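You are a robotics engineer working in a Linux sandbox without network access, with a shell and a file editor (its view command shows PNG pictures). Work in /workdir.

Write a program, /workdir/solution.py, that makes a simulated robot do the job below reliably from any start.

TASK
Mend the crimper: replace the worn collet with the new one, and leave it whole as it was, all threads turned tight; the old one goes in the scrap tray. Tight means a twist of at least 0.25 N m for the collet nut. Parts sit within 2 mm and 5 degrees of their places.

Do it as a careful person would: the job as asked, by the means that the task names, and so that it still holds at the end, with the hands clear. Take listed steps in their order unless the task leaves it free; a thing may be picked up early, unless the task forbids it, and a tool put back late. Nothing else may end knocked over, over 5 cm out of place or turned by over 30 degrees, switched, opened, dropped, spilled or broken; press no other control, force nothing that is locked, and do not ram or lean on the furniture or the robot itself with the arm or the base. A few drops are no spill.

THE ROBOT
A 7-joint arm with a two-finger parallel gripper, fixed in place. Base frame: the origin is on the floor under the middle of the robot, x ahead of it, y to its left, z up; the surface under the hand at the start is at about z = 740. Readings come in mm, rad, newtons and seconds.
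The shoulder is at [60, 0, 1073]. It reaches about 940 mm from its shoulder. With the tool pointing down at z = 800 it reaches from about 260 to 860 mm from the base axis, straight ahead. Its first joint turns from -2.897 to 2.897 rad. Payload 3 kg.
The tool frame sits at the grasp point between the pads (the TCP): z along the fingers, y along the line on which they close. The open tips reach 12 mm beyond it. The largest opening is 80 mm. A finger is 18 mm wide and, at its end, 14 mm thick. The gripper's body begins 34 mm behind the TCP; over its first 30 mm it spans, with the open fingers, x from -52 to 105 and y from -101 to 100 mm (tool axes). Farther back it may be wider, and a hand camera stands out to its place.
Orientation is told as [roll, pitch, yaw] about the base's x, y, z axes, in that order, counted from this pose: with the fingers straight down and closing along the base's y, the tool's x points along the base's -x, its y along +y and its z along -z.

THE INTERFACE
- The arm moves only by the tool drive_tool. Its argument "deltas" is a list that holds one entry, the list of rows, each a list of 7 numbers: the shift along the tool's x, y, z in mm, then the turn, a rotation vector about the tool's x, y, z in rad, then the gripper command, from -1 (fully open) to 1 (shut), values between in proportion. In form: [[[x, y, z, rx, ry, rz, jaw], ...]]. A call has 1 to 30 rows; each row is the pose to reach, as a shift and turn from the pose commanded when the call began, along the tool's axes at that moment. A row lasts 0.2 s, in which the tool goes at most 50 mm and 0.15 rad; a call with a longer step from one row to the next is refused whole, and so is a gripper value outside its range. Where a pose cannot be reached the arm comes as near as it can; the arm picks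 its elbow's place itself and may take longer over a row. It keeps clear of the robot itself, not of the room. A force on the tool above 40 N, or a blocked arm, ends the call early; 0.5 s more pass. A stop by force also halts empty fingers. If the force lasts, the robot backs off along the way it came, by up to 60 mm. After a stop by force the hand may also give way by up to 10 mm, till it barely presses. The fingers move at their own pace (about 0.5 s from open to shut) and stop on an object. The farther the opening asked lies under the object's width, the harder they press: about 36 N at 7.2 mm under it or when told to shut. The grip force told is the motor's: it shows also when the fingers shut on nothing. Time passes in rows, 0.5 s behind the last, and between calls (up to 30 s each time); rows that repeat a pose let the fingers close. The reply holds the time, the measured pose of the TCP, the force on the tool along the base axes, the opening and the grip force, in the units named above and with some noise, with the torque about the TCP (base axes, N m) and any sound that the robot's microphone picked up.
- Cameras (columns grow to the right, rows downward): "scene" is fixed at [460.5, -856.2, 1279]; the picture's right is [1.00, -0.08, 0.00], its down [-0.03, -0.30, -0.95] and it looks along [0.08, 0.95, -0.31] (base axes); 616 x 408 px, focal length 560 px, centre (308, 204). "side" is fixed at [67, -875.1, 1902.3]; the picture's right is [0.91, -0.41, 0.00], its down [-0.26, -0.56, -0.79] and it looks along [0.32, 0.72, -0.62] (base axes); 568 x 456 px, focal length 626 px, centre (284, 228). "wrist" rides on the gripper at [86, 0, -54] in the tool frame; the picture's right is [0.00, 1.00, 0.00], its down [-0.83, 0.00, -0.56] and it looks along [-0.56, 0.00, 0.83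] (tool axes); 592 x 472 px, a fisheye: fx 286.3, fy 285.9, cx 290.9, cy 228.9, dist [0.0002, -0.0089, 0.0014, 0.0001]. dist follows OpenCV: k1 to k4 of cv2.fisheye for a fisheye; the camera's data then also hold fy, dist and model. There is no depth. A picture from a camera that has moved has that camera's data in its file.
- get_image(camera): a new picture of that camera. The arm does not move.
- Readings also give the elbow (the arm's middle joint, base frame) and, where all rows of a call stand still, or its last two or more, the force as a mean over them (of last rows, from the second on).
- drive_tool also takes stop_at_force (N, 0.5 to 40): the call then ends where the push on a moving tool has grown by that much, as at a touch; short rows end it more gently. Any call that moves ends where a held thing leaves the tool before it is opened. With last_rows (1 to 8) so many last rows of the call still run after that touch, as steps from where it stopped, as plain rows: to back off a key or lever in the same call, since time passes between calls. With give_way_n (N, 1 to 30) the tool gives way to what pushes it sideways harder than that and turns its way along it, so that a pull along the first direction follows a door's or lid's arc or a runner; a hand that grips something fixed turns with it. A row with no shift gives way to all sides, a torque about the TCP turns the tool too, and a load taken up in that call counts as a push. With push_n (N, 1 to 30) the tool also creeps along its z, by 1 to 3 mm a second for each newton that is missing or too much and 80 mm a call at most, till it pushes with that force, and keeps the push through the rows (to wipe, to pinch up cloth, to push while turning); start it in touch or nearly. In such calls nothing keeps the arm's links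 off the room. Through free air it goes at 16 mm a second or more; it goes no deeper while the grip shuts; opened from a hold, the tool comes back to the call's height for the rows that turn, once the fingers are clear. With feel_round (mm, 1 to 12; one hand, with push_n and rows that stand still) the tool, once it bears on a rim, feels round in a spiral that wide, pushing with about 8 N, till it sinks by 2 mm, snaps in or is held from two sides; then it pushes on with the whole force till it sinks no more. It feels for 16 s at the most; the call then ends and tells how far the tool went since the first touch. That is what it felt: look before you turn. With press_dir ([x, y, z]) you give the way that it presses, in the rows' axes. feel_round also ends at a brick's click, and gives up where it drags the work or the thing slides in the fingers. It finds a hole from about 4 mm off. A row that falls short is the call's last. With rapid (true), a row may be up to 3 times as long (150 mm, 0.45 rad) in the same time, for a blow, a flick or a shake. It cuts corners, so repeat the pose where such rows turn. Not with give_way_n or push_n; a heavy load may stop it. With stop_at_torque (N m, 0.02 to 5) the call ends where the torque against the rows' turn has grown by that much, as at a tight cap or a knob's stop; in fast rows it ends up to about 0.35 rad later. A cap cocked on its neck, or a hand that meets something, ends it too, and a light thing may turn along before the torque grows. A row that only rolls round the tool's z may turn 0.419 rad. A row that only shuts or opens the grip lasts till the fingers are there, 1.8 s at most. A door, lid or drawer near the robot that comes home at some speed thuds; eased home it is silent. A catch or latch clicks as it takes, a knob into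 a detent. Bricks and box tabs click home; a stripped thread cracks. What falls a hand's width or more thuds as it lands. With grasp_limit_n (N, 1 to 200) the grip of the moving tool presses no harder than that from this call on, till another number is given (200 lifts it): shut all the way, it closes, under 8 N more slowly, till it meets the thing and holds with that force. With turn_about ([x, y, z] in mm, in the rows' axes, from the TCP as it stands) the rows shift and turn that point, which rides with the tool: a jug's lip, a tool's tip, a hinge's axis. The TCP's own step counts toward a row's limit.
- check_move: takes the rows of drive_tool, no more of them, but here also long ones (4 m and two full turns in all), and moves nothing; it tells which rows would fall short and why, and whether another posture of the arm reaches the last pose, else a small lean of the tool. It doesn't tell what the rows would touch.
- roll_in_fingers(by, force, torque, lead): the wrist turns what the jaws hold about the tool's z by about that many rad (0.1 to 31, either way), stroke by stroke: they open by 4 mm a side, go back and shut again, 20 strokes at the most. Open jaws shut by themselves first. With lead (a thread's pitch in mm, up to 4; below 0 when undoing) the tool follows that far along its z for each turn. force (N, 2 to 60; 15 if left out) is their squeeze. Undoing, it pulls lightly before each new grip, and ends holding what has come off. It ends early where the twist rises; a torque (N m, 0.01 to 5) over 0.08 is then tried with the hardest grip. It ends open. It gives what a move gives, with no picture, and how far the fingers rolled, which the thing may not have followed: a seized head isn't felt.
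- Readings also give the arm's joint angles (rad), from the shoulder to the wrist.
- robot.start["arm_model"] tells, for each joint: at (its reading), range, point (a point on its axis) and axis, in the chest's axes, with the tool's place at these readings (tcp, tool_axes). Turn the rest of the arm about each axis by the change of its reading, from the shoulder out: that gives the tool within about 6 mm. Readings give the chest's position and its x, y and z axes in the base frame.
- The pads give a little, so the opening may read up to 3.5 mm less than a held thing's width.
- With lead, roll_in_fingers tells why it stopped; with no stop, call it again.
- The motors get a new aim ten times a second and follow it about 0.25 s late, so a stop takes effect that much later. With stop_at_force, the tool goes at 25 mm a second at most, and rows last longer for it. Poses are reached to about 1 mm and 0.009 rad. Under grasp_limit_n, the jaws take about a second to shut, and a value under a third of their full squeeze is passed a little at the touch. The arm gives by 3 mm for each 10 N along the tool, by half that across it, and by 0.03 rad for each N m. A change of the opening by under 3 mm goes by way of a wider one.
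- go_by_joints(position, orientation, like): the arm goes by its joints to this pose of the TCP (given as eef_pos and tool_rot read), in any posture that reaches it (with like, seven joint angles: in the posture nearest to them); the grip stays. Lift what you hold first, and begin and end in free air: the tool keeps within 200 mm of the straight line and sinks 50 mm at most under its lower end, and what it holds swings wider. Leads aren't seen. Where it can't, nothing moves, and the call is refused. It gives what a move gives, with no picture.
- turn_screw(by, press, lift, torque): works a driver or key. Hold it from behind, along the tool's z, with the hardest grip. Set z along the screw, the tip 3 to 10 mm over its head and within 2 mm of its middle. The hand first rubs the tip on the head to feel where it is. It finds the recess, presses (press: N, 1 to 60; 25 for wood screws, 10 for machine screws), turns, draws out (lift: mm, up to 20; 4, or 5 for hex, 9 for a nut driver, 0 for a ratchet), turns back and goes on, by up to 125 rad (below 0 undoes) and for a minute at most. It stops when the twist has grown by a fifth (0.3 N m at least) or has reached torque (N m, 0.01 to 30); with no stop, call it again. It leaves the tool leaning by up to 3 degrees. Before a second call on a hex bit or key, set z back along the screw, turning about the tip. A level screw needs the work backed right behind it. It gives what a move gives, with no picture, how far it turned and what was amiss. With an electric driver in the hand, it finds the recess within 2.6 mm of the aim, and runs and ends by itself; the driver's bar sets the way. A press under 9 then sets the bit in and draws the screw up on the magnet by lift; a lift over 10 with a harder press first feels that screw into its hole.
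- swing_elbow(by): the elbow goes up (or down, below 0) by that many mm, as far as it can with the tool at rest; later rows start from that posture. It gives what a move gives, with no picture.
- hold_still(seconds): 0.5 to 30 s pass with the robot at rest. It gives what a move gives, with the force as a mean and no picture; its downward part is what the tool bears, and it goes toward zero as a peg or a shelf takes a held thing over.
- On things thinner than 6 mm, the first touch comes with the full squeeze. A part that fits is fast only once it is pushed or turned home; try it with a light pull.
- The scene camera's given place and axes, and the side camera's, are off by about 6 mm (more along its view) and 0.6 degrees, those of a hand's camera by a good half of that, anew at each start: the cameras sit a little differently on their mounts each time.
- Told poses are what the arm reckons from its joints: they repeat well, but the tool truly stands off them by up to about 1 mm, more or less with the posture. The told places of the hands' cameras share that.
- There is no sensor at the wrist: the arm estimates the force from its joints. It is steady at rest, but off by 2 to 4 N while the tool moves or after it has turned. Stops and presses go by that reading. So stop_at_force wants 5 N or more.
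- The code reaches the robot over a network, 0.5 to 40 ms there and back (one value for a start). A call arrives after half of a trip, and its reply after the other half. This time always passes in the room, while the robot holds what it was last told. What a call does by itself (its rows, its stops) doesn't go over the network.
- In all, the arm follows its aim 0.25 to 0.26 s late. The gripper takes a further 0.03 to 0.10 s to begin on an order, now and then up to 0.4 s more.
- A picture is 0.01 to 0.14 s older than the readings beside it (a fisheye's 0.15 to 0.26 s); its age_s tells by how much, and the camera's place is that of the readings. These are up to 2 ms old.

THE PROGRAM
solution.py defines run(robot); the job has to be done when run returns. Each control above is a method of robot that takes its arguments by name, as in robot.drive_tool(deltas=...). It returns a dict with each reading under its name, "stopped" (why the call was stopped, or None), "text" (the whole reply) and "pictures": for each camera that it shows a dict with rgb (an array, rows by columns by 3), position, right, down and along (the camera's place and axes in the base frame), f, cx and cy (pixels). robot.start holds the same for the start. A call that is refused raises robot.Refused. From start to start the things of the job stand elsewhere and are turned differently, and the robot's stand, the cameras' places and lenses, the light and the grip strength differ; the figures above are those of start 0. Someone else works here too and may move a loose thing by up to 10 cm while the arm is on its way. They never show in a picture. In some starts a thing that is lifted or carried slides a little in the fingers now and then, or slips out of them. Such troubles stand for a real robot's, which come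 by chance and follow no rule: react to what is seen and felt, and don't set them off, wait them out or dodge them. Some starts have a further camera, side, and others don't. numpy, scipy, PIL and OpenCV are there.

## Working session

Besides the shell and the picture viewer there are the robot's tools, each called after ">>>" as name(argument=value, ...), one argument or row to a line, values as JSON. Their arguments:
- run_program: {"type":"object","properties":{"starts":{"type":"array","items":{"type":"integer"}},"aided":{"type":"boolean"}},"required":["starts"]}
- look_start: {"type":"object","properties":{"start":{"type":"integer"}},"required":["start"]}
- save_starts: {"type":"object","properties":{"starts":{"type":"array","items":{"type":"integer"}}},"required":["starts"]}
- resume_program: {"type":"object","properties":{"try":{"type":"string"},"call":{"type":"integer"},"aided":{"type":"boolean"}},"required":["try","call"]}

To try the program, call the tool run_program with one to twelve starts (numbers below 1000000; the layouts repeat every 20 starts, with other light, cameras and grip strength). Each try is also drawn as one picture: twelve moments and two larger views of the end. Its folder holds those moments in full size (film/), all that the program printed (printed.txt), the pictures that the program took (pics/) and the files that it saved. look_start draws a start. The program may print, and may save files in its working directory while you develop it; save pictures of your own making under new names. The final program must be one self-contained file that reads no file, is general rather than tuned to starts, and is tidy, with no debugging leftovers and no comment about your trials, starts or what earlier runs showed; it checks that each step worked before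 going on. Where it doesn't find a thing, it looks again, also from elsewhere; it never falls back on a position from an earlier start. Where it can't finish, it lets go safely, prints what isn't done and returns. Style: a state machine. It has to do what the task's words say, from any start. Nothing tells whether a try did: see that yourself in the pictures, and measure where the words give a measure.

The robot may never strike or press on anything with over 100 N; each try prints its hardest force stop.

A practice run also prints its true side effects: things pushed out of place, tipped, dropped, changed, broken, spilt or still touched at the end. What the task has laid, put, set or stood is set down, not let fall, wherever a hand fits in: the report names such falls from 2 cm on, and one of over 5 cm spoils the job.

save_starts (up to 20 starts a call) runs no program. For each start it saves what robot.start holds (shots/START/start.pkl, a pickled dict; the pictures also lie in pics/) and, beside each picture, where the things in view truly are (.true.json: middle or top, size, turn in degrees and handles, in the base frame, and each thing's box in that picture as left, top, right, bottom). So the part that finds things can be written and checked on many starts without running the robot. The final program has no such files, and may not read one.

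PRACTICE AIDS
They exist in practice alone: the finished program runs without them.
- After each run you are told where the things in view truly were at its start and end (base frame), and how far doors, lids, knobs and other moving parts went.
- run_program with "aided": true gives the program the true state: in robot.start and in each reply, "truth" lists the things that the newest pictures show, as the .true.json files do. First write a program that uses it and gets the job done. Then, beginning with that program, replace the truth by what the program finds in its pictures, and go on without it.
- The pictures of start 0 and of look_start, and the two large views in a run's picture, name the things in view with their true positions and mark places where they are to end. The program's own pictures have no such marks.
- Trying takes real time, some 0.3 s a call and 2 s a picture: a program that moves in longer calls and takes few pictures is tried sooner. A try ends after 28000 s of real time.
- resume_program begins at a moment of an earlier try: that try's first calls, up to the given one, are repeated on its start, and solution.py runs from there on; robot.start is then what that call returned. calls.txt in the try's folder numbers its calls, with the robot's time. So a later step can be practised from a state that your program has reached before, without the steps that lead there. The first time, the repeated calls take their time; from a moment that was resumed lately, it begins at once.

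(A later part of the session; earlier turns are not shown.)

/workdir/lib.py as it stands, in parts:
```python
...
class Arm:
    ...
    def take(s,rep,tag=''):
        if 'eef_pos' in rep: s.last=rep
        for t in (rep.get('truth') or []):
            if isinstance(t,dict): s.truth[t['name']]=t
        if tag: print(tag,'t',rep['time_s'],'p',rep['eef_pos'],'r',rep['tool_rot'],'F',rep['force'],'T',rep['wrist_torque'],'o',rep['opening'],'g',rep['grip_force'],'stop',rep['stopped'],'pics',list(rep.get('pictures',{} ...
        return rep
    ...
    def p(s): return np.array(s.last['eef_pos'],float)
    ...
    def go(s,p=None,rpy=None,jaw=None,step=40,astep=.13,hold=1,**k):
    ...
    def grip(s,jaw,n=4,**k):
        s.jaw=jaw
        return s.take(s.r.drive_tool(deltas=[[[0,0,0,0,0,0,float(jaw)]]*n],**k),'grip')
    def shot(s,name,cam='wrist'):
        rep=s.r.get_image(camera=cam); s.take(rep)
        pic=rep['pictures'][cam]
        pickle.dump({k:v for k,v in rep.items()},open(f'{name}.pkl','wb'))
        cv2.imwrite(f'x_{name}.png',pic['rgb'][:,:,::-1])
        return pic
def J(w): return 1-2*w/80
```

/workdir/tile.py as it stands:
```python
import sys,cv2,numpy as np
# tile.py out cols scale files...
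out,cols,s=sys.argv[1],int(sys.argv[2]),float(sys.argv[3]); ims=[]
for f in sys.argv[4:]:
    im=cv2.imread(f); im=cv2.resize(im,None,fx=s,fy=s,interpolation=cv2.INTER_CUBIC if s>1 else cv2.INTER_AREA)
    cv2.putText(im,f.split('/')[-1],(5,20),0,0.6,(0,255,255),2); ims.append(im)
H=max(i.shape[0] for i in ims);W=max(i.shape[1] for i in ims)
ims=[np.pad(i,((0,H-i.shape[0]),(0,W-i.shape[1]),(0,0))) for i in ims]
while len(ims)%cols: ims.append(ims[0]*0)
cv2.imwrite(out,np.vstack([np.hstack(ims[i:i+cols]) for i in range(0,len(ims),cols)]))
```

View /workdir/pics/t.png

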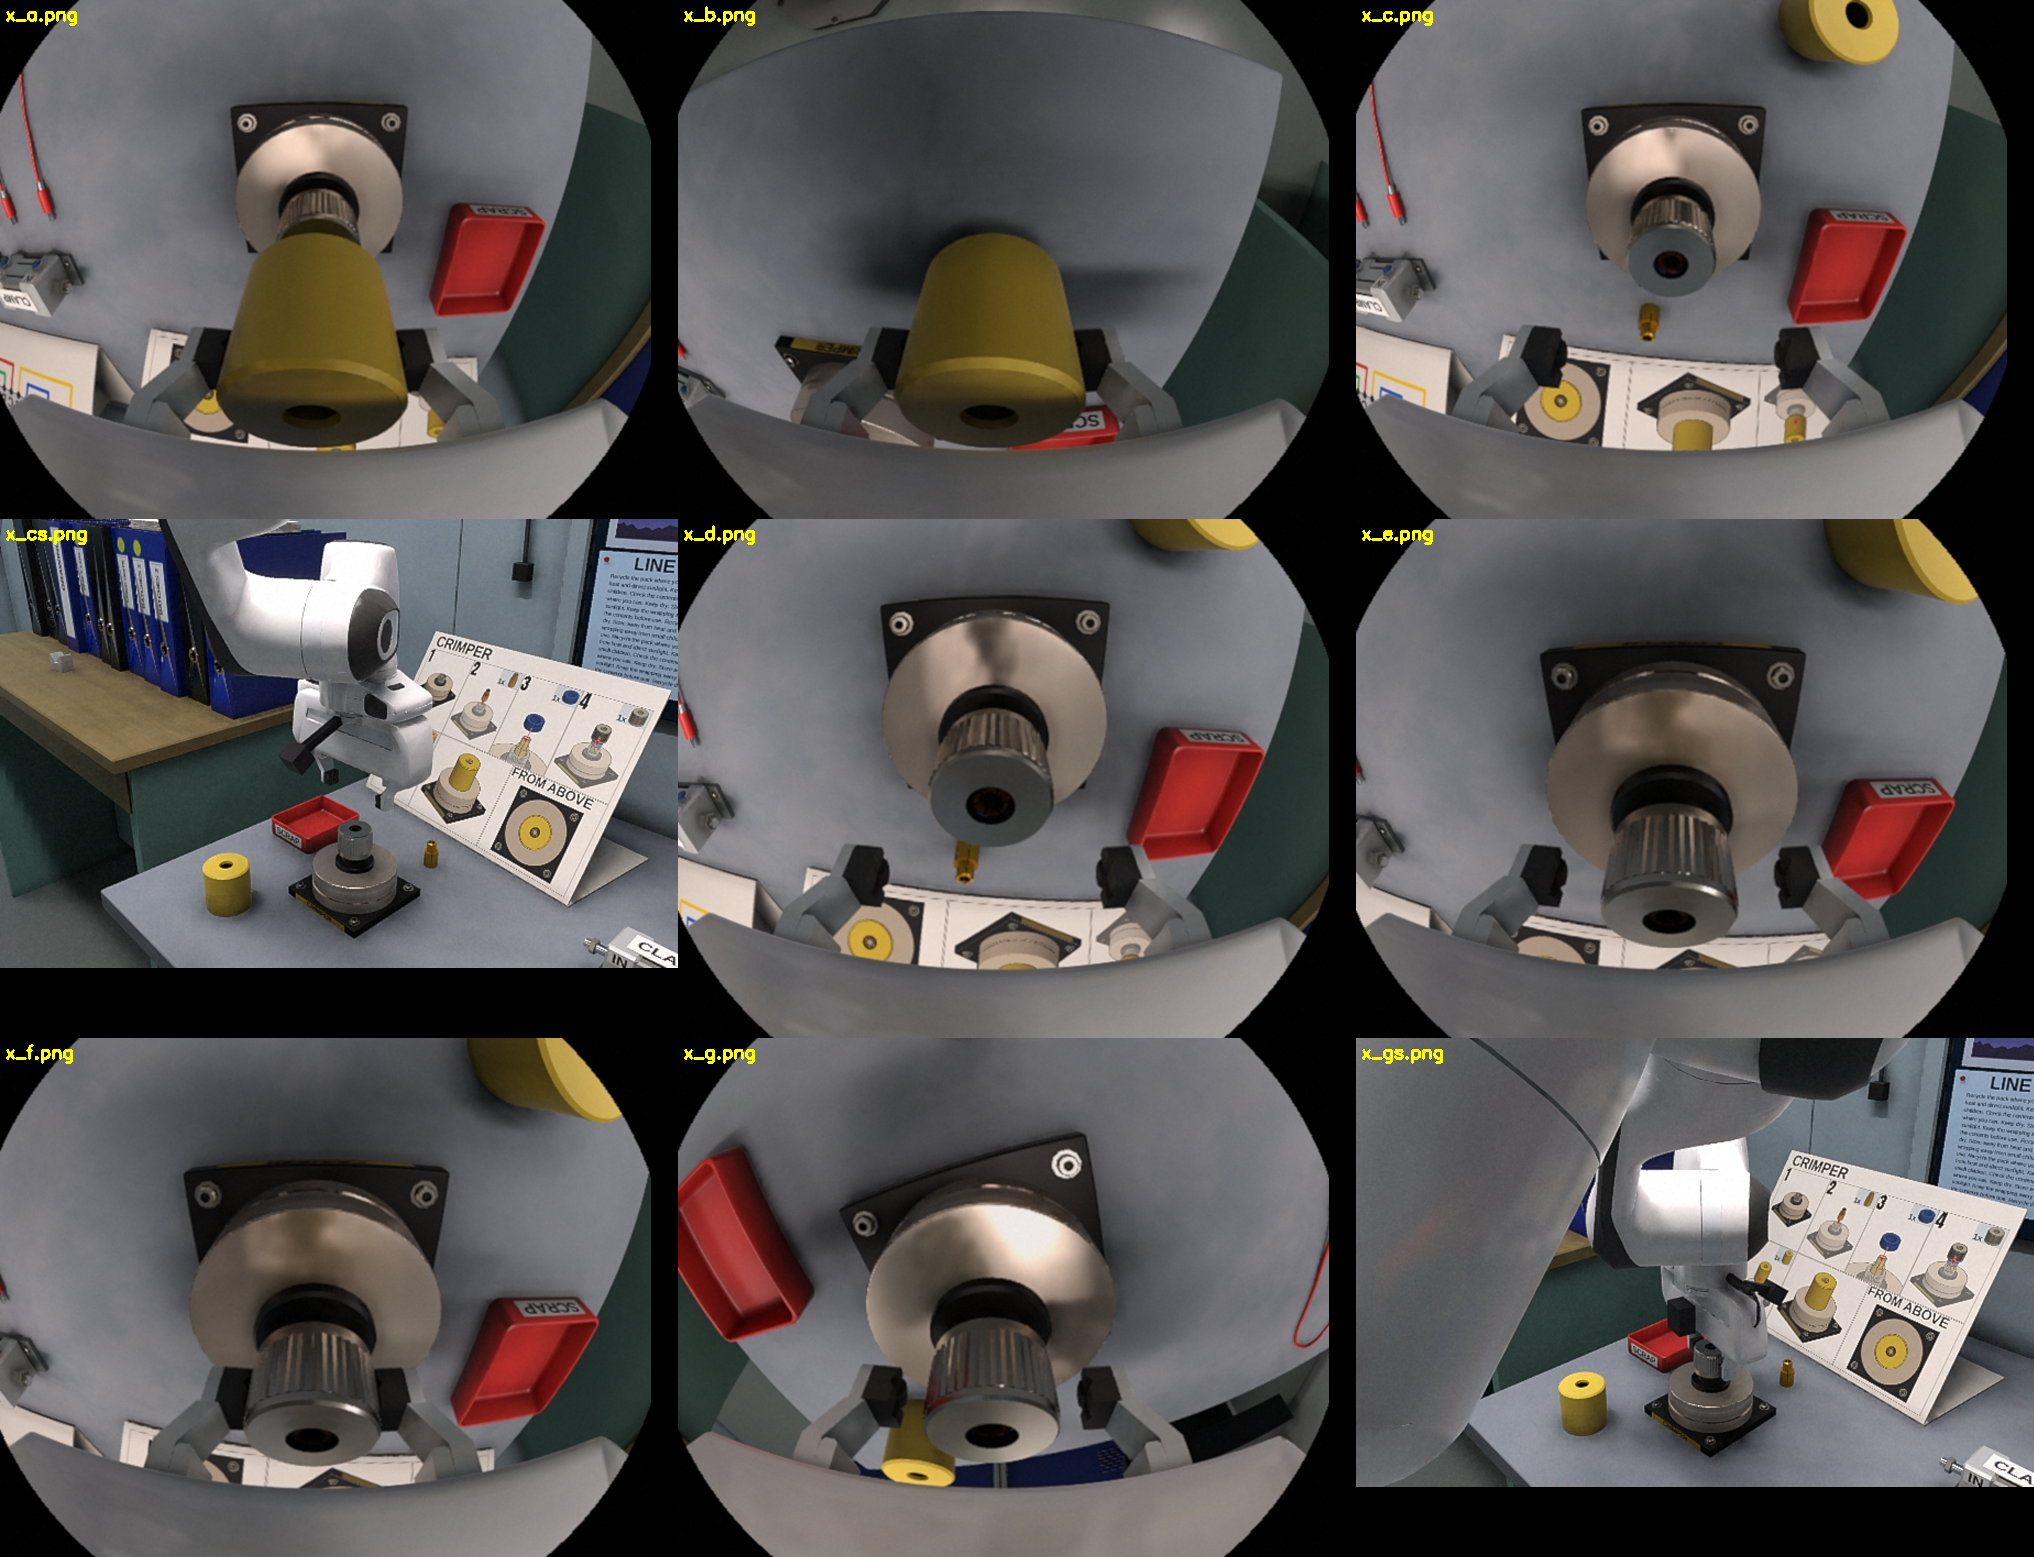

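```bash
cd /workdir; cat > solution.py <<'E'
import sys; sys.path.insert(0,'/workdir')
from lib import *
def run(robot):
    a=Arm(robot)
    c=np.array([610,320.])
    a.go([*c,831],[0,0,1.5],jaw=-1); a.go([*c,831],[0,0,-1.2]); 
    z=830
    for i in range(14):
        a.go([*c,z],[0,0,-1.2],jaw=J(56))
        a.grip(1,n=3)
        r=a.take(robot.drive_tool(deltas=[[[0,0,-0.3*(k+1)/6.283*1.5,0,0,-0.3*(k+1),1] for k in range(8)]]),'turn')
        z=a.p[2]
        r=a.take(robot.drive_tool(deltas=[[[0,0,-min(k+1,3),0,0,0,1] for k in range(5)]]),'pull')
        print(r.get('mean force'),r.get('heard'))
        r=robot.get_image(camera='wrist'); print([ (t['name'],t['centre'],t['yaw'],t['foot_top_z']) for t in r['truth'] if t['name']=='collet nut'])
        if a.last['force'][2]>-5: break
        r=a.take(robot.drive_tool(deltas=[[[0,0,3,0,0,0,1] for k in range(1)]]),'back')
        a.grip(J(56),n=2)
    a.go([*c,900],step=10); a.shot('a')
    a.go([*c,900],[0,0,0]); a.shot('b');a.shot('bs','scene')
    print(a.truth)
E
```

```text
(no output)
```

>>> resume_program(
  try="003_start3",
  call=30,
  aided=true,
)

```text
start 3: the program ran to its end; ended at 71 s after 12 calls; force stops 2, the hardest at 57 N; side effects: ch nut is still touched; picture: runs/004_start3/film.png
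truly, at the start (base frame, mm): new collet middle [739.0, 295.0, 759.0], turned -81.0 degrees; collet nut middle [610.0, 320.0, 824.0], turned -90.0 degrees; finger guard middle [610.0, 320.0, 819.0], turned -90.0 degrees; scrap top [680.0, 475.0, 744.0], turned -90.0 degrees
truly, at the end (base frame, mm): new collet middle [739.0, 295.0, 759.0], turned -81.0 degrees; thrust ring middle [610.0, 320.0, 831.0], turned -90.0 degrees; collet nut middle [610.0, 320.0, 826.0], turned 16.0 degrees; finger guard middle [480.0, 419.0, 769.0], turned -90.0 degrees; worn collet middle [610.0, 320.0, 820.0], turned -90.0 degrees; scrap top [680.0, 475.0, 744.0], turned -90.0 degrees; scrap tray middle [680.0, 475.0, 755.0], turned -90.0 degrees; leaflet middle [913.0, 308.0, 873.0], turned -98.0 degrees; red plug middle [609.0, 32.0, 746.0], turned -90.0 degrees; red air hose middle [493.0, -10.0, 743.0]
, 0.002, -1.194] F [-1.1, -0.1, 1.0] T [0.24, -0.73, -0.05] o 42.5 g 36.2 stop None pics []
turn t 66.7 p [610.5, 320.8, 830.9] r [0.0, 0.0, 1.211] F [3.8, 0.1, 2.0] T [0.42, 0.44, 0.09] o 42.5 g 35.5 stop None pics []
pull t 68.2 p [610.5, 320.8, 831.0] r [0.0, 0.0, 1.209] F [5.8, 2.7, -4.2] T [0.33, 0.5, 0.11] o 42.5 g 35.5 stop None pics []
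[5.43, 2.45, -4.9] None
[('collet nut', [610.0, 320.0, 826.0], 32.0, [810.0, 843.0])]
go t 69.3 p [610.3, 320.0, 832.1] r [0.002, 0.005, 1.213] F [4.5, 1.3, 2.0] T [0.44, 0.52, 0.11] o 42.2 g 35.1 stop stopped in row 3: the force on the tool passed its limit at 40 N (the readings are from after the stop); the commanded pose is now the measured one pics []
go t 70.6 p [609.7, 319.6, 833.5] r [0.0, 0.015, 0.862] F [3.9, 3.1, -2.1] T [0.03, 0.21, -0.06] o 42.0 g 34.6 stop stopped in row 5: the force on the tool passed its limit at 57 N (the readings are from after the stop); the commanded pose is now the measured one pics []
{'new collet': {'name': 'new collet', 'centre': [739.0, 295.0, 759.0], 'size': [20.0, 20.0, 38.0], 'yaw': -81.0, 'tilt': 0, 'foot_top_z': [740.0, 778.0]}, 'collet nut': {'name': 'collet nut', 'centre': [610.0, 320.0, 826.0], 'size': [43.0, 43.0, 33.0], 'yaw': 16.0, 'tilt': 0, 'foot_top_z': [810.0, 843.0]}, 'finger guard': {'name': 'finger guard', 'centre': [480.0, 419.0, 769.0], 'size': [59.0, 59.0, 58.0], 'yaw': -90.0, 'tilt': 0, 'foot_top_z': [740.0, 798.0]}, 'scrap': {'name': 'scrap', 'top': [680.0, 475.0, 744.0], 'size': [84.0, 104.0], 'yaw': -90.0}, 'scrap tray': {'name': 'scrap tray', 'centre': [680.0, 475.0, 755.0], 'size': [90.0, 110.0, 30.0], 'yaw': -90.0, 'tilt': 0, 'foot_top_z': [740.0, 770.0]}, 'leaflet': {'name': 'leaflet', 'centre': [913.0, 308.0, 873.0], 'size': [420.0, 193.0, 265.0], 'yaw': -98.0, 'tilt': 0, 'foot_top_z': [740.0, 1005.0]}, 'red plug': {'name': 'red plug', 'centre': [609.0, 32.0, 746.0], 'size': [13.0, 13.0, 46.0], 'yaw': -90.0, 'tilt': 90, 'foot_top_z': [740.0, 753.0]}, 'red air hose': {'name': 'red air hose', 'centre': [493.0, -10.0, 743.0], 'corners': [[588.0, -52.0, 746.0], [588.0, 32.0, 746.0], [432.0, 22.0, 742.0],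 [423.0, -38.0, 742.0]], 'top_z': 747.0}, 'thrust ring': {'name': 'thrust ring', 'centre': [610.0, 320.0, 831.0], 'size': [30.0, 30.0, 12.0], 'yaw': -90.0, 'tilt': 0, 'foot_top_z': [825.0, 837.0]}, 'worn collet': {'name': 'worn collet', 'centre': [610.0, 320.0, 820.0], 'size': [20.0, 20.0, 38.0], 'yaw': -90.0, 'tilt': 0, 'foot_top_z': [801.0, 839.0]}}
```

```bash
cd /workdir; cat runs/003_start3/calls.txt | tail -8; cut -c1-160 runs/004*/printed.txt; python3 tile.py pics/t.png 3 1.1 runs/004_start3/x_*.png
```

```text
25 25.9 s drive_tool
26 27.9 s drive_tool
27 27.9 s get_image
28 29.9 s drive_tool
29 29.9 s get_image
30 54.5 s roll_in_fingers
31 54.5 s get_image
32 54.6 s get_image
go t 57.4 p [610.2, 319.5, 830.5] r [-0.002, 0.001, 1.499] F [0.0, 0.0, 1.1] T [0.47, 0.07, 0.05] o 80.0 g 0.0 stop None pics []
go t 62.4 p [609.4, 320.0, 831.1] r [0.0, 0.002, -1.203] F [1.4, 0.7, 0.6] T [-0.12, -0.12, -0.08] o 80.0 g 0.2 stop None pics []
go t 63.3 p [610.6, 320.2, 830.3] r [0.0, 0.002, -1.194] F [2.5, 0.9, 1.8] T [-0.17, 0.08, -0.06] o 56.0 g 0.1 stop None pics []
grip t 64.6 p [610.4, 320.2, 830.3] r [0.0, 0.002, -1.194] F [-1.1, -0.1, 1.0] T [0.24, -0.73, -0.05] o 42.5 g 36.2 stop None pics []
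turn t 66.7 p [610.5, 320.8, 830.9] r [0.0, 0.0, 1.211] F [3.8, 0.1, 2.0] T [0.42, 0.44, 0.09] o 42.5 g 35.5 stop None pics []
pull t 68.2 p [610.5, 320.8, 831.0] r [0.0, 0.0, 1.209] F [5.8, 2.7, -4.2] T [0.33, 0.5, 0.11] o 42.5 g 35.5 stop None pics []
[5.43, 2.45, -4.9] None
[('collet nut', [610.0, 320.0, 826.0], 32.0, [810.0, 843.0])]
go t 69.3 p [610.3, 320.0, 832.1] r [0.002, 0.005, 1.213] F [4.5, 1.3, 2.0] T [0.44, 0.52, 0.11] o 42.2 g 35.1 stop stopped in row 3: the force on the tool pass
go t 70.6 p [609.7, 319.6, 833.5] r [0.0, 0.015, 0.862] F [3.9, 3.1, -2.1] T [0.03, 0.21, -0.06] o 42.0 g 34.6 stop stopped in row 5: the force on the tool pass
{'new collet': {'name': 'new collet', 'centre': [739.0, 295.0, 759.0], 'size': [20.0, 20.0, 38.0], 'yaw': -81.0, 'tilt': 0, 'foot_top_z': [740.0, 778.0]}, 'coll
```

```bash
cd /workdir; sed -i "s/if a.last\['force'\]\[2\]>-5: break/if a.p[2]>z+1.8: break/; s/a.go(\[\*c,900\],step=10)/a.go([*c,900],step=5,stop_at_force=10)/" solution.py
```

```text
(no output)
```

>>> resume_program(
  try="003_start3",
  call=30,
  aided=true,
)

```text
start 3: the program ran to its end; ended at 142 s after 54 calls; force stops 1, the hardest at 40 N; side effects: ch nut is still touched; picture: runs/005_start3/film.png
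truly, at the start (base frame, mm): new collet middle [739.0, 295.0, 759.0], turned -81.0 degrees; collet nut middle [610.0, 320.0, 824.0], turned -90.0 degrees; finger guard middle [610.0, 320.0, 819.0], turned -90.0 degrees; scrap top [680.0, 475.0, 744.0], turned -90.0 degrees
truly, at the end (base frame, mm): new collet middle [739.0, 295.0, 759.0], turned -81.0 degrees; thrust ring middle [610.0, 320.0, 831.0], turned -90.0 degrees; collet nut middle [609.0, 319.0, 896.0], turned 70.0 degrees; finger guard middle [480.0, 419.0, 769.0], turned -90.0 degrees; worn collet middle [610.0, 320.0, 820.0], turned -90.0 degrees; scrap top [680.0, 475.0, 744.0], turned -90.0 degrees; scrap tray middle [680.0, 475.0, 755.0], turned -90.0 degrees; leaflet middle [913.0, 308.0, 873.0], turned -98.0 degrees; red plug middle [609.0, 32.0, 746.0], turned -90.0 degrees; red air hose middle [493.0, -10.0, 743.0]; red plug middle [609.0, -52.0, 746.0], turned -90.0 degrees
0, 1.202] F [-0.5, 0.1, 1.2] T [0.34, 0.11, 0.07] o 55.8 g 0.2 stop None pics []
go t 130.4 p [610.5, 320.1, 832.8] r [0.002, 0.003, -1.201] F [1.9, 1.0, 1.7] T [-0.08, -0.03, 0.09] o 55.8 g 0.0 stop None pics []
grip t 131.8 p [610.6, 320.0, 832.7] r [0.002, 0.003, -1.201] F [1.2, 1.2, 1.1] T [-0.1, -0.12, 0.09] o 42.8 g 35.7 stop None pics []
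turn t 133.9 p [610.7, 320.6, 833.2] r [-0.002, 0.002, 1.201] F [-2.0, -0.4, 1.1] T [0.42, -0.02, 0.05] o 42.8 g 36.6 stop None pics []
pull t 135.4 p [610.4, 320.4, 835.5] r [-0.002, 0.001, 1.197] F [0.2, -0.5, -0.8] T [0.49, 0.2, 0.08] o 42.8 g 36.1 stop None pics []
[0.4, -0.7, -0.92] None
[('collet nut', [610.0, 319.0, 832.0], 138.0, [816.0, 849.0])]
go t 138.7 p [610.4, 319.8, 900.9] r [-0.002, 0.001, 1.197] F [0.8, -1.4, -0.9] T [-0.03, -0.08, 0.03] o 42.8 g 36.0 stop None pics []
go t 141.5 p [610.0, 319.6, 899.8] r [0.003, 0.002, 0.006] F [-0.4, -0.1, -0.4] T [-0.34, -0.23, -0.05] o 42.8 g 36.3 stop None pics []
{'new collet': {'name': 'new collet', 'centre': [739.0, 295.0, 759.0], 'size': [20.0, 20.0, 38.0], 'yaw': -81.0, 'tilt': 0, 'foot_top_z': [740.0, 778.0]}, 'collet nut': {'name': 'collet nut', 'centre': [609.0, 319.0, 896.0], 'size': [43.0, 43.0, 33.0], 'yaw': 70.0, 'tilt': 0, 'foot_top_z': [880.0, 913.0]}, 'finger guard': {'name': 'finger guard', 'centre': [480.0, 419.0, 769.0], 'size': [59.0, 59.0, 58.0], 'yaw': -90.0, 'tilt': 0, 'foot_top_z': [740.0, 798.0]}, 'worn collet': {'name': 'worn collet', 'centre': [610.0, 320.0, 820.0], 'size': [20.0, 20.0, 38.0], 'yaw': -90.0, 'tilt': 0, 'foot_top_z': [801.0, 839.0]}, 'scrap': {'name': 'scrap', 'top': [680.0, 475.0, 744.0], 'size': [84.0, 104.0], 'yaw': -90.0}, 'scrap tray': {'name': 'scrap tray', 'centre': [680.0, 475.0, 755.0], 'size': [90.0, 110.0, 30.0], 'yaw': -90.0, 'tilt': 0, 'foot_top_z': [740.0, 770.0]}, 'leaflet': {'name': 'leaflet', 'centre': [913.0, 308.0, 873.0], 'size': [420.0, 193.0, 265.0], 'yaw': -98.0, 'tilt': 0, 'foot_top_z': [740.0, 1005.0]}, 'red plug': {'name': 'red plug', 'centre': [609.0, -52.0, 746.0], 'size': [13.0, 13.0, 46.0], 'yaw': -90.0, 'tilt': 90, 'foot_top_z': [740.0, 753.0]},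 'red air hose': {'name': 'red air hose', 'centre': [493.0, -10.0, 743.0], 'corners': [[588.0, -52.0, 746.0], [588.0, 32.0, 746.0], [432.0, 22.0, 742.0], [423.0, -38.0, 742.0]], 'top_z': 747.0}, 'thrust ring': {'name': 'thrust ring', 'centre': [610.0, 320.0, 831.0], 'size': [30.0, 30.0, 12.0], 'yaw': -90.0, 'tilt': 0, 'foot_top_z': [825.0, 837.0]}}
```

```bash
cd /workdir; cut -c1-160 runs/005*/printed.txt | grep -v -e '^back' -e '^grip'; python3 tile.py pics/t.png 3 1.1 runs/005_start3/x_*.png
```

```text
go t 57.4 p [610.1, 319.6, 830.4] r [-0.002, 0.003, 1.501] F [-0.1, -0.5, 1.0] T [0.55, 0.08, 0.02] o 80.0 g 0.0 stop None pics []
go t 62.3 p [610.3, 320.0, 831.4] r [0.002, 0.004, -1.203] F [1.3, 0.3, 0.1] T [-0.09, -0.1, -0.08] o 80.0 g 0.2 stop None pics []
go t 63.3 p [609.3, 320.3, 829.7] r [-0.005, 0.002, -1.202] F [3.3, 2.3, 1.2] T [-0.29, 0.16, -0.05] o 56.0 g 0.1 stop None pics []
turn t 66.1 p [610.1, 320.5, 830.3] r [-0.004, 0.002, 1.199] F [-1.7, -1.8, 1.0] T [0.4, -0.36, 0.15] o 42.2 g 35.8 stop None pics []
pull t 67.7 p [610.1, 320.5, 830.3] r [0.0, 0.0, 1.194] F [0.9, 0.5, -8.5] T [0.5, -0.51, 0.08] o 42.2 g 35.4 stop None pics []
[-0.05, -0.95, -6.51] None
[('collet nut', [610.0, 320.0, 826.0], 32.0, [810.0, 843.0])]
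go t 74.0 p [610.0, 320.5, 830.4] r [0.0, 0.003, -1.195] F [1.0, 1.8, 0.4] T [-0.27, -0.16, 0.02] o 56.2 g 0.1 stop None pics []
turn t 77.5 p [610.3, 320.9, 830.7] r [0.0, 0.0, 1.211] F [2.3, 2.3, 1.4] T [0.25, 0.27, 0.05] o 42.0 g 36.4 stop None pics []
pull t 79.0 p [610.3, 320.9, 830.7] r [0.0, 0.0, 1.211] F [4.6, 3.1, -4.1] T [0.36, 0.2, 0.05] o 42.0 g 36.3 stop None pics []
[4.67, 3.08, -4.19] None
[('collet nut', [610.0, 320.0, 827.0], 171.0, [810.0, 844.0])]
go t 85.4 p [610.3, 320.6, 830.8] r [0.0, 0.003, -1.199] F [1.5, 0.9, -0.3] T [-0.08, -0.28, -0.09] o 56.0 g 0.1 stop None pics []
turn t 88.8 p [610.3, 320.6, 831.5] r [-0.002, 0.0, 1.206] F [0.3, -0.8, 3.7] T [0.45, 0.15, 0.2] o 42.5 g 35.7 stop None pics []
pull t 90.3 p [610.3, 320.6, 831.5] r [-0.002, 0.0, 1.204] F [0.4, 0.0, -5.4] T [0.5, 0.03, 0.25] o 42.5 g 36.3 stop None pics []
[1.07, -0.03, -4.77] None
[('collet nut', [610.0, 320.0, 828.0], -52.0, [811.0, 844.0])]
go t 96.7 p [609.8, 320.2, 831.2] r [-0.003, 0.002, -1.204] F [1.8, 0.5, 0.2] T [-0.16, 0.02, 0.0] o 56.5 g 0.0 stop None pics []
turn t 100.1 p [610.4, 320.7, 831.9] r [-0.002, 0.002, 1.196] F [2.6, 0.2, -0.4] T [0.44, 0.05, 0.15] o 42.5 g 36.8 stop None pics []
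pull t 101.6 p [610.4, 320.7, 831.9] r [-0.002, 0.002, 1.196] F [5.5, 1.3, -5.6] T [0.5, 0.03, 0.2] o 42.5 g 35.5 stop None pics []
[5.66, 1.28, -5.46] None
[('collet nut', [610.0, 320.0, 828.0], 85.0, [812.0, 845.0])]
go t 108.0 p [610.3, 319.4, 832.0] r [-0.004, 0.004, -1.196] F [0.4, 1.2, -0.4] T [-0.18, -0.15, -0.17] o 56.5 g 0.2 stop None pics []
turn t 111.4 p [610.6, 321.3, 832.4] r [-0.004, 0.003, 1.211] F [2.8, 0.5, 0.9] T [0.27, 0.02, 0.09] o 42.8 g 35.9 stop None pics []
pull t 113.0 p [610.6, 321.3, 832.4] r [-0.002, 0.003, 1.211] F [3.3, 3.4, -3.5] T [0.25, -0.11, 0.11] o 42.8 g 35.0 stop None pics []
[3.35, 3.33, -3.67] None
[('collet nut', [610.0, 320.0, 829.0], -137.0, [812.0, 845.0])]
go t 119.1 p [610.2, 320.0, 831.8] r [0.0, 0.004, -1.201] F [0.4, 1.0, 0.7] T [0.0, -0.09, 0.04] o 55.8 g 0.1 stop None pics []
turn t 122.6 p [610.5, 320.7, 832.7] r [-0.002, 0.004, 1.204] F [2.3, 1.1, 2.7] T [0.21, 0.07, 0.04] o 42.8 g 36.1 stop None pics []
pull t 124.1 p [610.5, 320.7, 832.7] r [0.0, 0.004, 1.206] F [4.8, 2.3, -3.8] T [0.3, 0.05, 0.04] o 42.8 g 35.6 stop None pics []
[5.03, 2.43, -3.9] None
[('collet nut', [610.0, 320.0, 829.0], 1.0, [813.0, 846.0])]
go t 130.4 p [610.5, 320.1, 832.8] r [0.002, 0.003, -1.201] F [1.9, 1.0, 1.7] T [-0.08, -0.03, 0.09] o 55.8 g 0.0 stop None pics []
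turn t 133.9 p [610.7, 320.6, 833.2] r [-0.002, 0.002, 1.201] F [-2.0, -0.4, 1.1] T [0.42, -0.02, 0.05] o 42.8 g 36.6 stop None pics []
pull t 135.4 p [610.4, 320.4, 835.5] r [-0.002, 0.001, 1.197] F [0.2, -0.5, -0.8] T [0.49, 0.2, 0.08] o 42.8 g 36.1 stop None pics []
[0.4, -0.7, -0.92] None
[('collet nut', [610.0, 319.0, 832.0], 138.0, [816.0, 849.0])]
go t 138.7 p [610.4, 319.8, 900.9] r [-0.002, 0.001, 1.197] F [0.8, -1.4, -0.9] T [-0.03, -0.08, 0.03] o 42.8 g 36.0 stop None pics []
go t 141.5 p [610.0, 319.6, 899.8] r [0.003, 0.002, 0.006] F [-0.4, -0.1, -0.4] T [-0.34, -0.23, -0.05] o 42.8 g 36.3 stop None pics []
{'new collet': {'name': 'new collet', 'centre': [739.0, 295.0, 759.0], 'size': [20.0, 20.0, 38.0], 'yaw': -81.0, 'tilt': 0, 'foot_top_z': [740.0, 778.0]}, 'coll
```

View /workdir/pics/t.png

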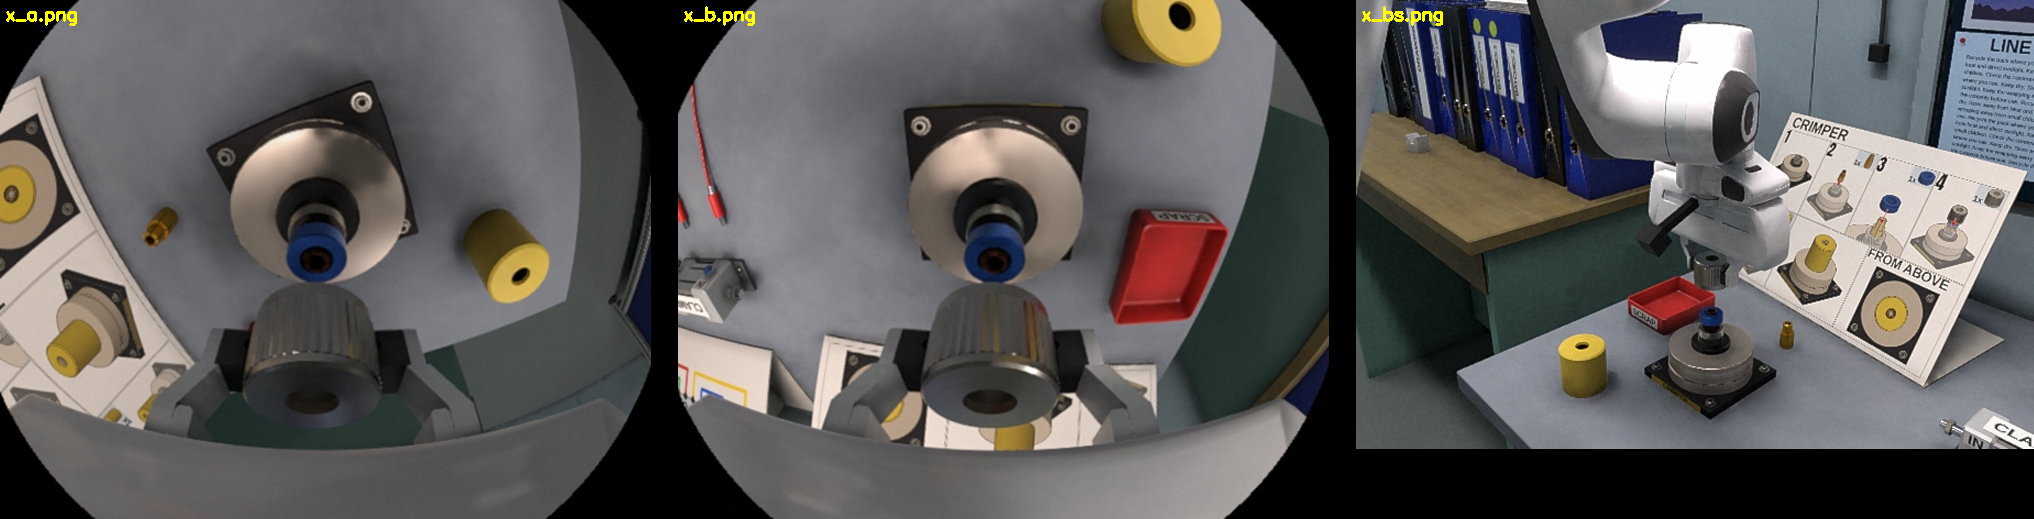

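```bash
cd /workdir; grep -n stopped runs/005*/printed.txt | cut -c1-330; sed -n 1,12p runs/005*/printed.txt | cut -c1-200; tail -5 runs/005*/calls.txt
```

```text
4:grip t 64.0 p [610.4, 320.6, 829.7] r [-0.003, 0.0, -1.202] F [0.1, -0.7, 0.4] T [0.22, -0.51, 0.05] o 42.2 g 36.2 stop stopped in row 1: the force on the tool passed its limit at 40 N (the readings are from after the stop); the commanded pose is now the measured one pics []
go t 57.4 p [610.1, 319.6, 830.4] r [-0.002, 0.003, 1.501] F [-0.1, -0.5, 1.0] T [0.55, 0.08, 0.02] o 80.0 g 0.0 stop None pics []
go t 62.3 p [610.3, 320.0, 831.4] r [0.002, 0.004, -1.203] F [1.3, 0.3, 0.1] T [-0.09, -0.1, -0.08] o 80.0 g 0.2 stop None pics []
go t 63.3 p [609.3, 320.3, 829.7] r [-0.005, 0.002, -1.202] F [3.3, 2.3, 1.2] T [-0.29, 0.16, -0.05] o 56.0 g 0.1 stop None pics []
grip t 64.0 p [610.4, 320.6, 829.7] r [-0.003, 0.0, -1.202] F [0.1, -0.7, 0.4] T [0.22, -0.51, 0.05] o 42.2 g 36.2 stop stopped in row 1: the force on the tool passed its limit at 40 N (the readings a
turn t 66.1 p [610.1, 320.5, 830.3] r [-0.004, 0.002, 1.199] F [-1.7, -1.8, 1.0] T [0.4, -0.36, 0.15] o 42.2 g 35.8 stop None pics []
pull t 67.7 p [610.1, 320.5, 830.3] r [0.0, 0.0, 1.194] F [0.9, 0.5, -8.5] T [0.5, -0.51, 0.08] o 42.2 g 35.4 stop None pics []
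[-0.05, -0.95, -6.51] None
[('collet nut', [610.0, 320.0, 826.0], 32.0, [810.0, 843.0])]
back t 68.4 p [610.1, 320.5, 830.4] r [0.002, 0.0, 1.194] F [-1.1, -1.5, 1.2] T [0.5, -0.49, 0.06] o 42.2 g 36.0 stop None pics []
grip t 69.5 p [610.2, 320.5, 830.5] r [0.002, 0.0, 1.194] F [0.6, -0.7, 1.7] T [0.41, 0.21, 0.11] o 56.2 g 0.1 stop None pics []
go t 74.0 p [610.0, 320.5, 830.4] r [0.0, 0.003, -1.195] F [1.0, 1.8, 0.4] T [-0.27, -0.16, 0.02] o 56.2 g 0.1 stop None pics []
grip t 75.4 p [610.3, 320.4, 830.2] r [0.002, 0.003, -1.195] F [0.4, 0.2, 2.1] T [-0.2, 0.37, 0.06] o 42.0 g 35.7 stop None pics []
80 138.7 s drive_tool
81 138.7 s get_image
82 141.5 s drive_tool
83 141.5 s get_image
84 141.5 s get_image
```

```bash
cd /workdir; cat > solution.py <<'E'
import sys; sys.path.insert(0,'/workdir')
from lib import *
def run(robot):
    a=Arm(robot); Z=[0,0,0]
    c=np.array([610,320.])
    def put(g,z,w):
        a.go([*g,880],Z); a.go([*g,z+12],Z)
        r=a.go([*g,z-6],Z,step=2,stop_at_force=6)
        a.grip(J(w),n=2); a.go([*g,880],Z)
    put([470,320],756,70)
    a.shot('a')
    a.go([*c,880],Z); a.shot('b')
    a.go([c[0]+30,c[1],860],Z); a.shot('c')
    a.go([*c,860],Z,jaw=J(50));a.go([*c,835],Z,stop_at_force=8); a.shot('d')
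    a.grip(1,n=2,grasp_limit_n=20); a.shot('e')
    r=a.go([*c,860],Z,step=3,stop_at_force=15); print(r.get('heard')); a.shot('f'); a.shot('fs','scene')
    put([470,220],750,50); a.shot('g')
    a.go([*c,880],Z); a.shot('h')
    a.go([*c,860],Z,jaw=J(40));a.go([*c,833],Z,stop_at_force=8); a.shot('i')
    a.grip(1,n=2,grasp_limit_n=20); a.shot('j')
    r=a.go([*c,865],Z,step=3,stop_at_force=15); print(r.get('heard')); a.shot('k'); a.shot('ks','scene')
    a.go([*c,890],Z); a.shot('l')
    for t in a.truth.values(): print(t)
E
```

```text
(no output)
```

>>> resume_program(
  try="005_start3",
  call=82,
  aided=true,
)

```text
start 3: the program ran to its end; ended at 176 s after 36 calls; force stops 1, the hardest at 40 N; side effects: ch collet worn is still touched; picture: runs/006_start3/film.png
truly, at the start (base frame, mm): new collet middle [739.0, 295.0, 759.0], turned -81.0 degrees; collet nut middle [610.0, 320.0, 824.0], turned -90.0 degrees; finger guard middle [610.0, 320.0, 819.0], turned -90.0 degrees; scrap top [680.0, 475.0, 744.0], turned -90.0 degrees
truly, at the end (base frame, mm): new collet middle [739.0, 295.0, 759.0], turned -81.0 degrees; thrust ring middle [471.0, 219.0, 746.0], turned -90.0 degrees; collet nut middle [470.0, 320.0, 756.0], turned 70.0 degrees; finger guard middle [480.0, 419.0, 769.0], turned -90.0 degrees; worn collet middle [611.0, 319.0, 877.0], turned -90.0 degrees; scrap top [680.0, 475.0, 744.0], turned -90.0 degrees; scrap tray middle [680.0, 475.0, 755.0], turned -90.0 degrees; leaflet middle [913.0, 308.0, 873.0], turned -98.0 degrees; red plug middle [609.0, 32.0, 746.0], turned -90.0 degrees; red air hose middle [493.0, -10.0, 743.0]; red plug middle [609.0, -52.0, 746.0], turned -90.0 degrees
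[]
go t 167.1 p [609.6, 320.7, 879.9] r [0.004, 0.0, 0.0] F [-0.1, -2.2, -0.1] T [0.33, -0.12, -0.02] o 49.5 g 0.0 stop None pics []
go t 168.1 p [610.1, 319.3, 860.4] r [-0.002, -0.007, 0.0] F [-0.1, -0.2, -1.2] T [0.01, 0.08, -0.16] o 39.5 g 0.1 stop None pics []
go t 169.9 p [609.8, 320.4, 832.5] r [-0.004, 0.007, 0.0] F [-0.1, -1.3, 0.4] T [0.13, -0.04, 0.19] o 39.5 g 0.0 stop None pics []
grip t 171.6 p [609.8, 320.3, 832.6] r [-0.004, 0.007, 0.0] F [-1.0, -1.6, 0.7] T [0.15, -0.1, 0.18] o 19.0 g 17.0 stop None pics []
go t 174.6 p [609.7, 320.6, 864.8] r [0.003, 0.0, 0.0] F [0.2, 0.2, -1.4] T [-0.03, -0.03, -0.04] o 19.0 g 17.0 stop None pics []
None
go t 175.6 p [610.5, 319.6, 890.0] r [0.003, 0.0, 0.0] F [0.0, 0.6, -0.3] T [-0.01, -0.05, -0.08] o 19.0 g 16.8 stop None pics []
{'name': 'new collet', 'centre': [739.0, 295.0, 759.0], 'size': [20.0, 20.0, 38.0], 'yaw': -81.0, 'tilt': 0, 'foot_top_z': [740.0, 778.0]}
{'name': 'collet nut', 'centre': [470.0, 320.0, 756.0], 'size': [43.0, 43.0, 33.0], 'yaw': 70.0, 'tilt': 0, 'foot_top_z': [740.0, 773.0]}
{'name': 'finger guard', 'centre': [480.0, 419.0, 769.0], 'size': [59.0, 59.0, 58.0], 'yaw': -90.0, 'tilt': 0, 'foot_top_z': [740.0, 798.0]}
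{'name': 'worn collet', 'centre': [611.0, 319.0, 877.0], 'size': [20.0, 20.0, 38.0], 'yaw': -90.0, 'tilt': 0, 'foot_top_z': [858.0, 897.0]}
{'name': 'scrap', 'top': [680.0, 475.0, 744.0], 'size': [84.0, 104.0], 'yaw': -90.0}
{'name': 'scrap tray', 'centre': [680.0, 475.0, 755.0], 'size': [90.0, 110.0, 30.0], 'yaw': -90.0, 'tilt': 0, 'foot_top_z': [740.0, 770.0]}
{'name': 'leaflet', 'centre': [913.0, 308.0, 873.0], 'size': [420.0, 193.0, 265.0], 'yaw': -98.0, 'tilt': 0, 'foot_top_z': [740.0, 1005.0]}
{'name': 'red plug', 'centre': [609.0, -52.0, 746.0], 'size': [13.0, 13.0, 46.0], 'yaw': -90.0, 'tilt': 90, 'foot_top_z': [740.0, 753.0]}
{'name': 'red air hose', 'centre': [493.0, -10.0, 743.0], 'corners': [[588.0, -52.0, 746.0], [588.0, 32.0, 746.0], [432.0, 22.0, 742.0], [423.0, -38.0, 742.0]], 'top_z': 747.0}
{'name': 'thrust ring', 'centre': [471.0, 219.0, 746.0], 'size': [30.0, 30.0, 12.0], 'yaw': -90.0, 'tilt': 0, 'foot_top_z': [740.0, 752.0]}
{'name': 'green plug', 'centre': [609.0, -108.0, 746.0], 'size': [13.0, 13.0, 46.0], 'yaw': -90.0, 'tilt': 90, 'foot_top_z': [740.0, 753.0]}
{'name': 'green air hose', 'centre': [493.0, -150.0, 743.0], 'corners': [[588.0, -192.0, 746.0], [588.0, -108.0, 746.0], [425.0, -123.0, 742.0], [433.0, -182.0, 742.0]], 'top_z': 747.0}
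```

```bash
cd /workdir; cut -c1-150 runs/006*/printed.txt ; python3 tile.py pics/t.png 4 0.85 runs/006_start3/x_*.png
```

```text
go t 143.0 p [470.0, 320.2, 879.8] r [-0.001, 0.004, -0.007] F [1.2, 0.3, -0.9] T [-0.13, -0.03, -0.13] o 42.8 g 36.0 stop None pics []
go t 144.3 p [470.2, 319.6, 768.5] r [-0.002, -0.002, 0.002] F [-0.1, 1.1, -2.2] T [-0.41, -0.05, -0.04] o 42.8 g 35.8 stop None pics []
go t 145.9 p [470.5, 319.9, 763.7] r [0.005, -0.005, 0.004] F [0.6, -1.0, 0.5] T [0.15, -0.07, -0.07] o 42.8 g 35.8 stop stopped in row 5: the force o
grip t 147.0 p [470.6, 319.9, 763.7] r [0.005, -0.005, 0.004] F [0.1, -1.1, 1.2] T [0.19, -0.1, -0.03] o 69.8 g 0.0 stop None pics []
go t 148.3 p [470.1, 320.5, 880.2] r [-0.003, 0.003, -0.003] F [-0.7, 0.6, 0.5] T [-0.02, -0.27, 0.06] o 69.8 g 0.0 stop None pics []
go t 149.9 p [609.9, 320.7, 879.5] r [-0.005, 0.003, -0.002] F [-1.4, -0.8, 2.4] T [0.17, -0.28, 0.13] o 69.8 g 0.1 stop None pics []
go t 150.8 p [639.8, 319.9, 860.3] r [0.002, -0.003, 0.007] F [0.2, -0.6, 0.0] T [0.23, -0.15, 0.04] o 69.8 g 0.1 stop None pics []
go t 151.8 p [610.5, 320.4, 860.5] r [0.002, -0.006, -0.002] F [1.0, -1.9, -0.4] T [0.19, -0.17, -0.1] o 49.8 g 0.1 stop None pics []
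go t 153.6 p [609.7, 319.8, 834.5] r [-0.005, 0.003, -0.002] F [-0.5, 2.1, 2.5] T [-0.15, 0.05, 0.21] o 49.8 g 0.1 stop None pics []
grip t 155.3 p [609.6, 319.9, 834.5] r [-0.005, 0.003, -0.002] F [-1.4, 1.5, 1.5] T [-0.11, -0.02, 0.21] o 29.5 g 17.1 stop None pics []
go t 157.8 p [610.0, 320.2, 860.2] r [0.004, 0.002, -0.002] F [2.1, -2.5, -1.7] T [0.3, 0.12, -0.06] o 29.5 g 17.4 stop None pics []
None
go t 159.6 p [470.4, 219.4, 880.3] r [0.004, 0.002, -0.002] F [1.3, 1.3, -1.6] T [-0.12, 0.19, -0.08] o 29.5 g 17.7 stop None pics []
go t 161.0 p [470.0, 219.0, 761.8] r [-0.003, -0.004, 0.007] F [1.2, 0.4, -1.1] T [-0.05, 0.09, -0.01] o 29.5 g 17.3 stop None pics []
go t 162.8 p [470.6, 220.0, 752.6] r [-0.004, -0.004, -0.002] F [-2.3, -0.2, 2.1] T [0.1, -0.21, 0.06] o 29.5 g 17.7 stop stopped in row 6: the force 
grip t 163.9 p [470.6, 220.1, 752.7] r [-0.004, -0.002, -0.002] F [-1.6, 0.4, 1.3] T [0.05, -0.12, -0.02] o 49.5 g 0.0 stop None pics []
go t 165.4 p [469.7, 219.8, 880.1] r [0.0, 0.003, -0.002] F [-1.5, -1.7, 0.7] T [0.14, -0.06, -0.03] o 49.5 g 0.0 stop None pics []
go t 167.1 p [609.6, 320.7, 879.9] r [0.004, 0.0, 0.0] F [-0.1, -2.2, -0.1] T [0.33, -0.12, -0.02] o 49.5 g 0.0 stop None pics []
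go t 168.1 p [610.1, 319.3, 860.4] r [-0.002, -0.007, 0.0] F [-0.1, -0.2, -1.2] T [0.01, 0.08, -0.16] o 39.5 g 0.1 stop None pics []
go t 169.9 p [609.8, 320.4, 832.5] r [-0.004, 0.007, 0.0] F [-0.1, -1.3, 0.4] T [0.13, -0.04, 0.19] o 39.5 g 0.0 stop None pics []
grip t 171.6 p [609.8, 320.3, 832.6] r [-0.004, 0.007, 0.0] F [-1.0, -1.6, 0.7] T [0.15, -0.1, 0.18] o 19.0 g 17.0 stop None pics []
go t 174.6 p [609.7, 320.6, 864.8] r [0.003, 0.0, 0.0] F [0.2, 0.2, -1.4] T [-0.03, -0.03, -0.04] o 19.0 g 17.0 stop None pics []
None
go t 175.6 p [610.5, 319.6, 890.0] r [0.003, 0.0, 0.0] F [0.0, 0.6, -0.3] T [-0.01, -0.05, -0.08] o 19.0 g 16.8 stop None pics []
{'name': 'new collet', 'centre': [739.0, 295.0, 759.0], 'size': [20.0, 20.0, 38.0], 'yaw': -81.0, 'tilt': 0, 'foot_top_z': [740.0, 778.0]}
{'name': 'collet nut', 'centre': [470.0, 320.0, 756.0], 'size': [43.0, 43.0, 33.0], 'yaw': 70.0, 'tilt': 0, 'foot_top_z': [740.0, 773.0]}
{'name': 'finger guard', 'centre': [480.0, 419.0, 769.0], 'size': [59.0, 59.0, 58.0], 'yaw': -90.0, 'tilt': 0, 'foot_top_z': [740.0, 798.0]}
{'name': 'worn collet', 'centre': [611.0, 319.0, 877.0], 'size': [20.0, 20.0, 38.0], 'yaw': -90.0, 'tilt': 0, 'foot_top_z': [858.0, 897.0]}
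{'name': 'scrap', 'top': [680.0, 475.0, 744.0], 'size': [84.0, 104.0], 'yaw': -90.0}
{'name': 'scrap tray', 'centre': [680.0, 475.0, 755.0], 'size': [90.0, 110.0, 30.0], 'yaw': -90.0, 'tilt': 0, 'foot_top_z': [740.0, 770.0]}
{'name': 'leaflet', 'centre': [913.0, 308.0, 873.0], 'size': [420.0, 193.0, 265.0], 'yaw': -98.0, 'tilt': 0, 'foot_top_z': [740.0, 1005.0]}
{'name': 'red plug', 'centre': [609.0, -52.0, 746.0], 'size': [13.0, 13.0, 46.0], 'yaw': -90.0, 'tilt': 90, 'foot_top_z': [740.0, 753.0]}
{'name': 'red air hose', 'centre': [493.0, -10.0, 743.0], 'corners': [[588.0, -52.0, 746.0], [588.0, 32.0, 746.0], [432.0, 22.0, 742.0], [423.0, -38.0
{'name': 'thrust ring', 'centre': [471.0, 219.0, 746.0], 'size': [30.0, 30.0, 12.0], 'yaw': -90.0, 'tilt': 0, 'foot_top_z': [740.0, 752.0]}
{'name': 'green plug', 'centre': [609.0, -108.0, 746.0], 'size': [13.0, 13.0, 46.0], 'yaw': -90.0, 'tilt': 90, 'foot_top_z': [740.0, 753.0]}
{'name': 'green air hose', 'centre': [493.0, -150.0, 743.0], 'corners': [[588.0, -192.0, 746.0], [588.0, -108.0, 746.0], [425.0, -123.0, 742.0], [433.
```

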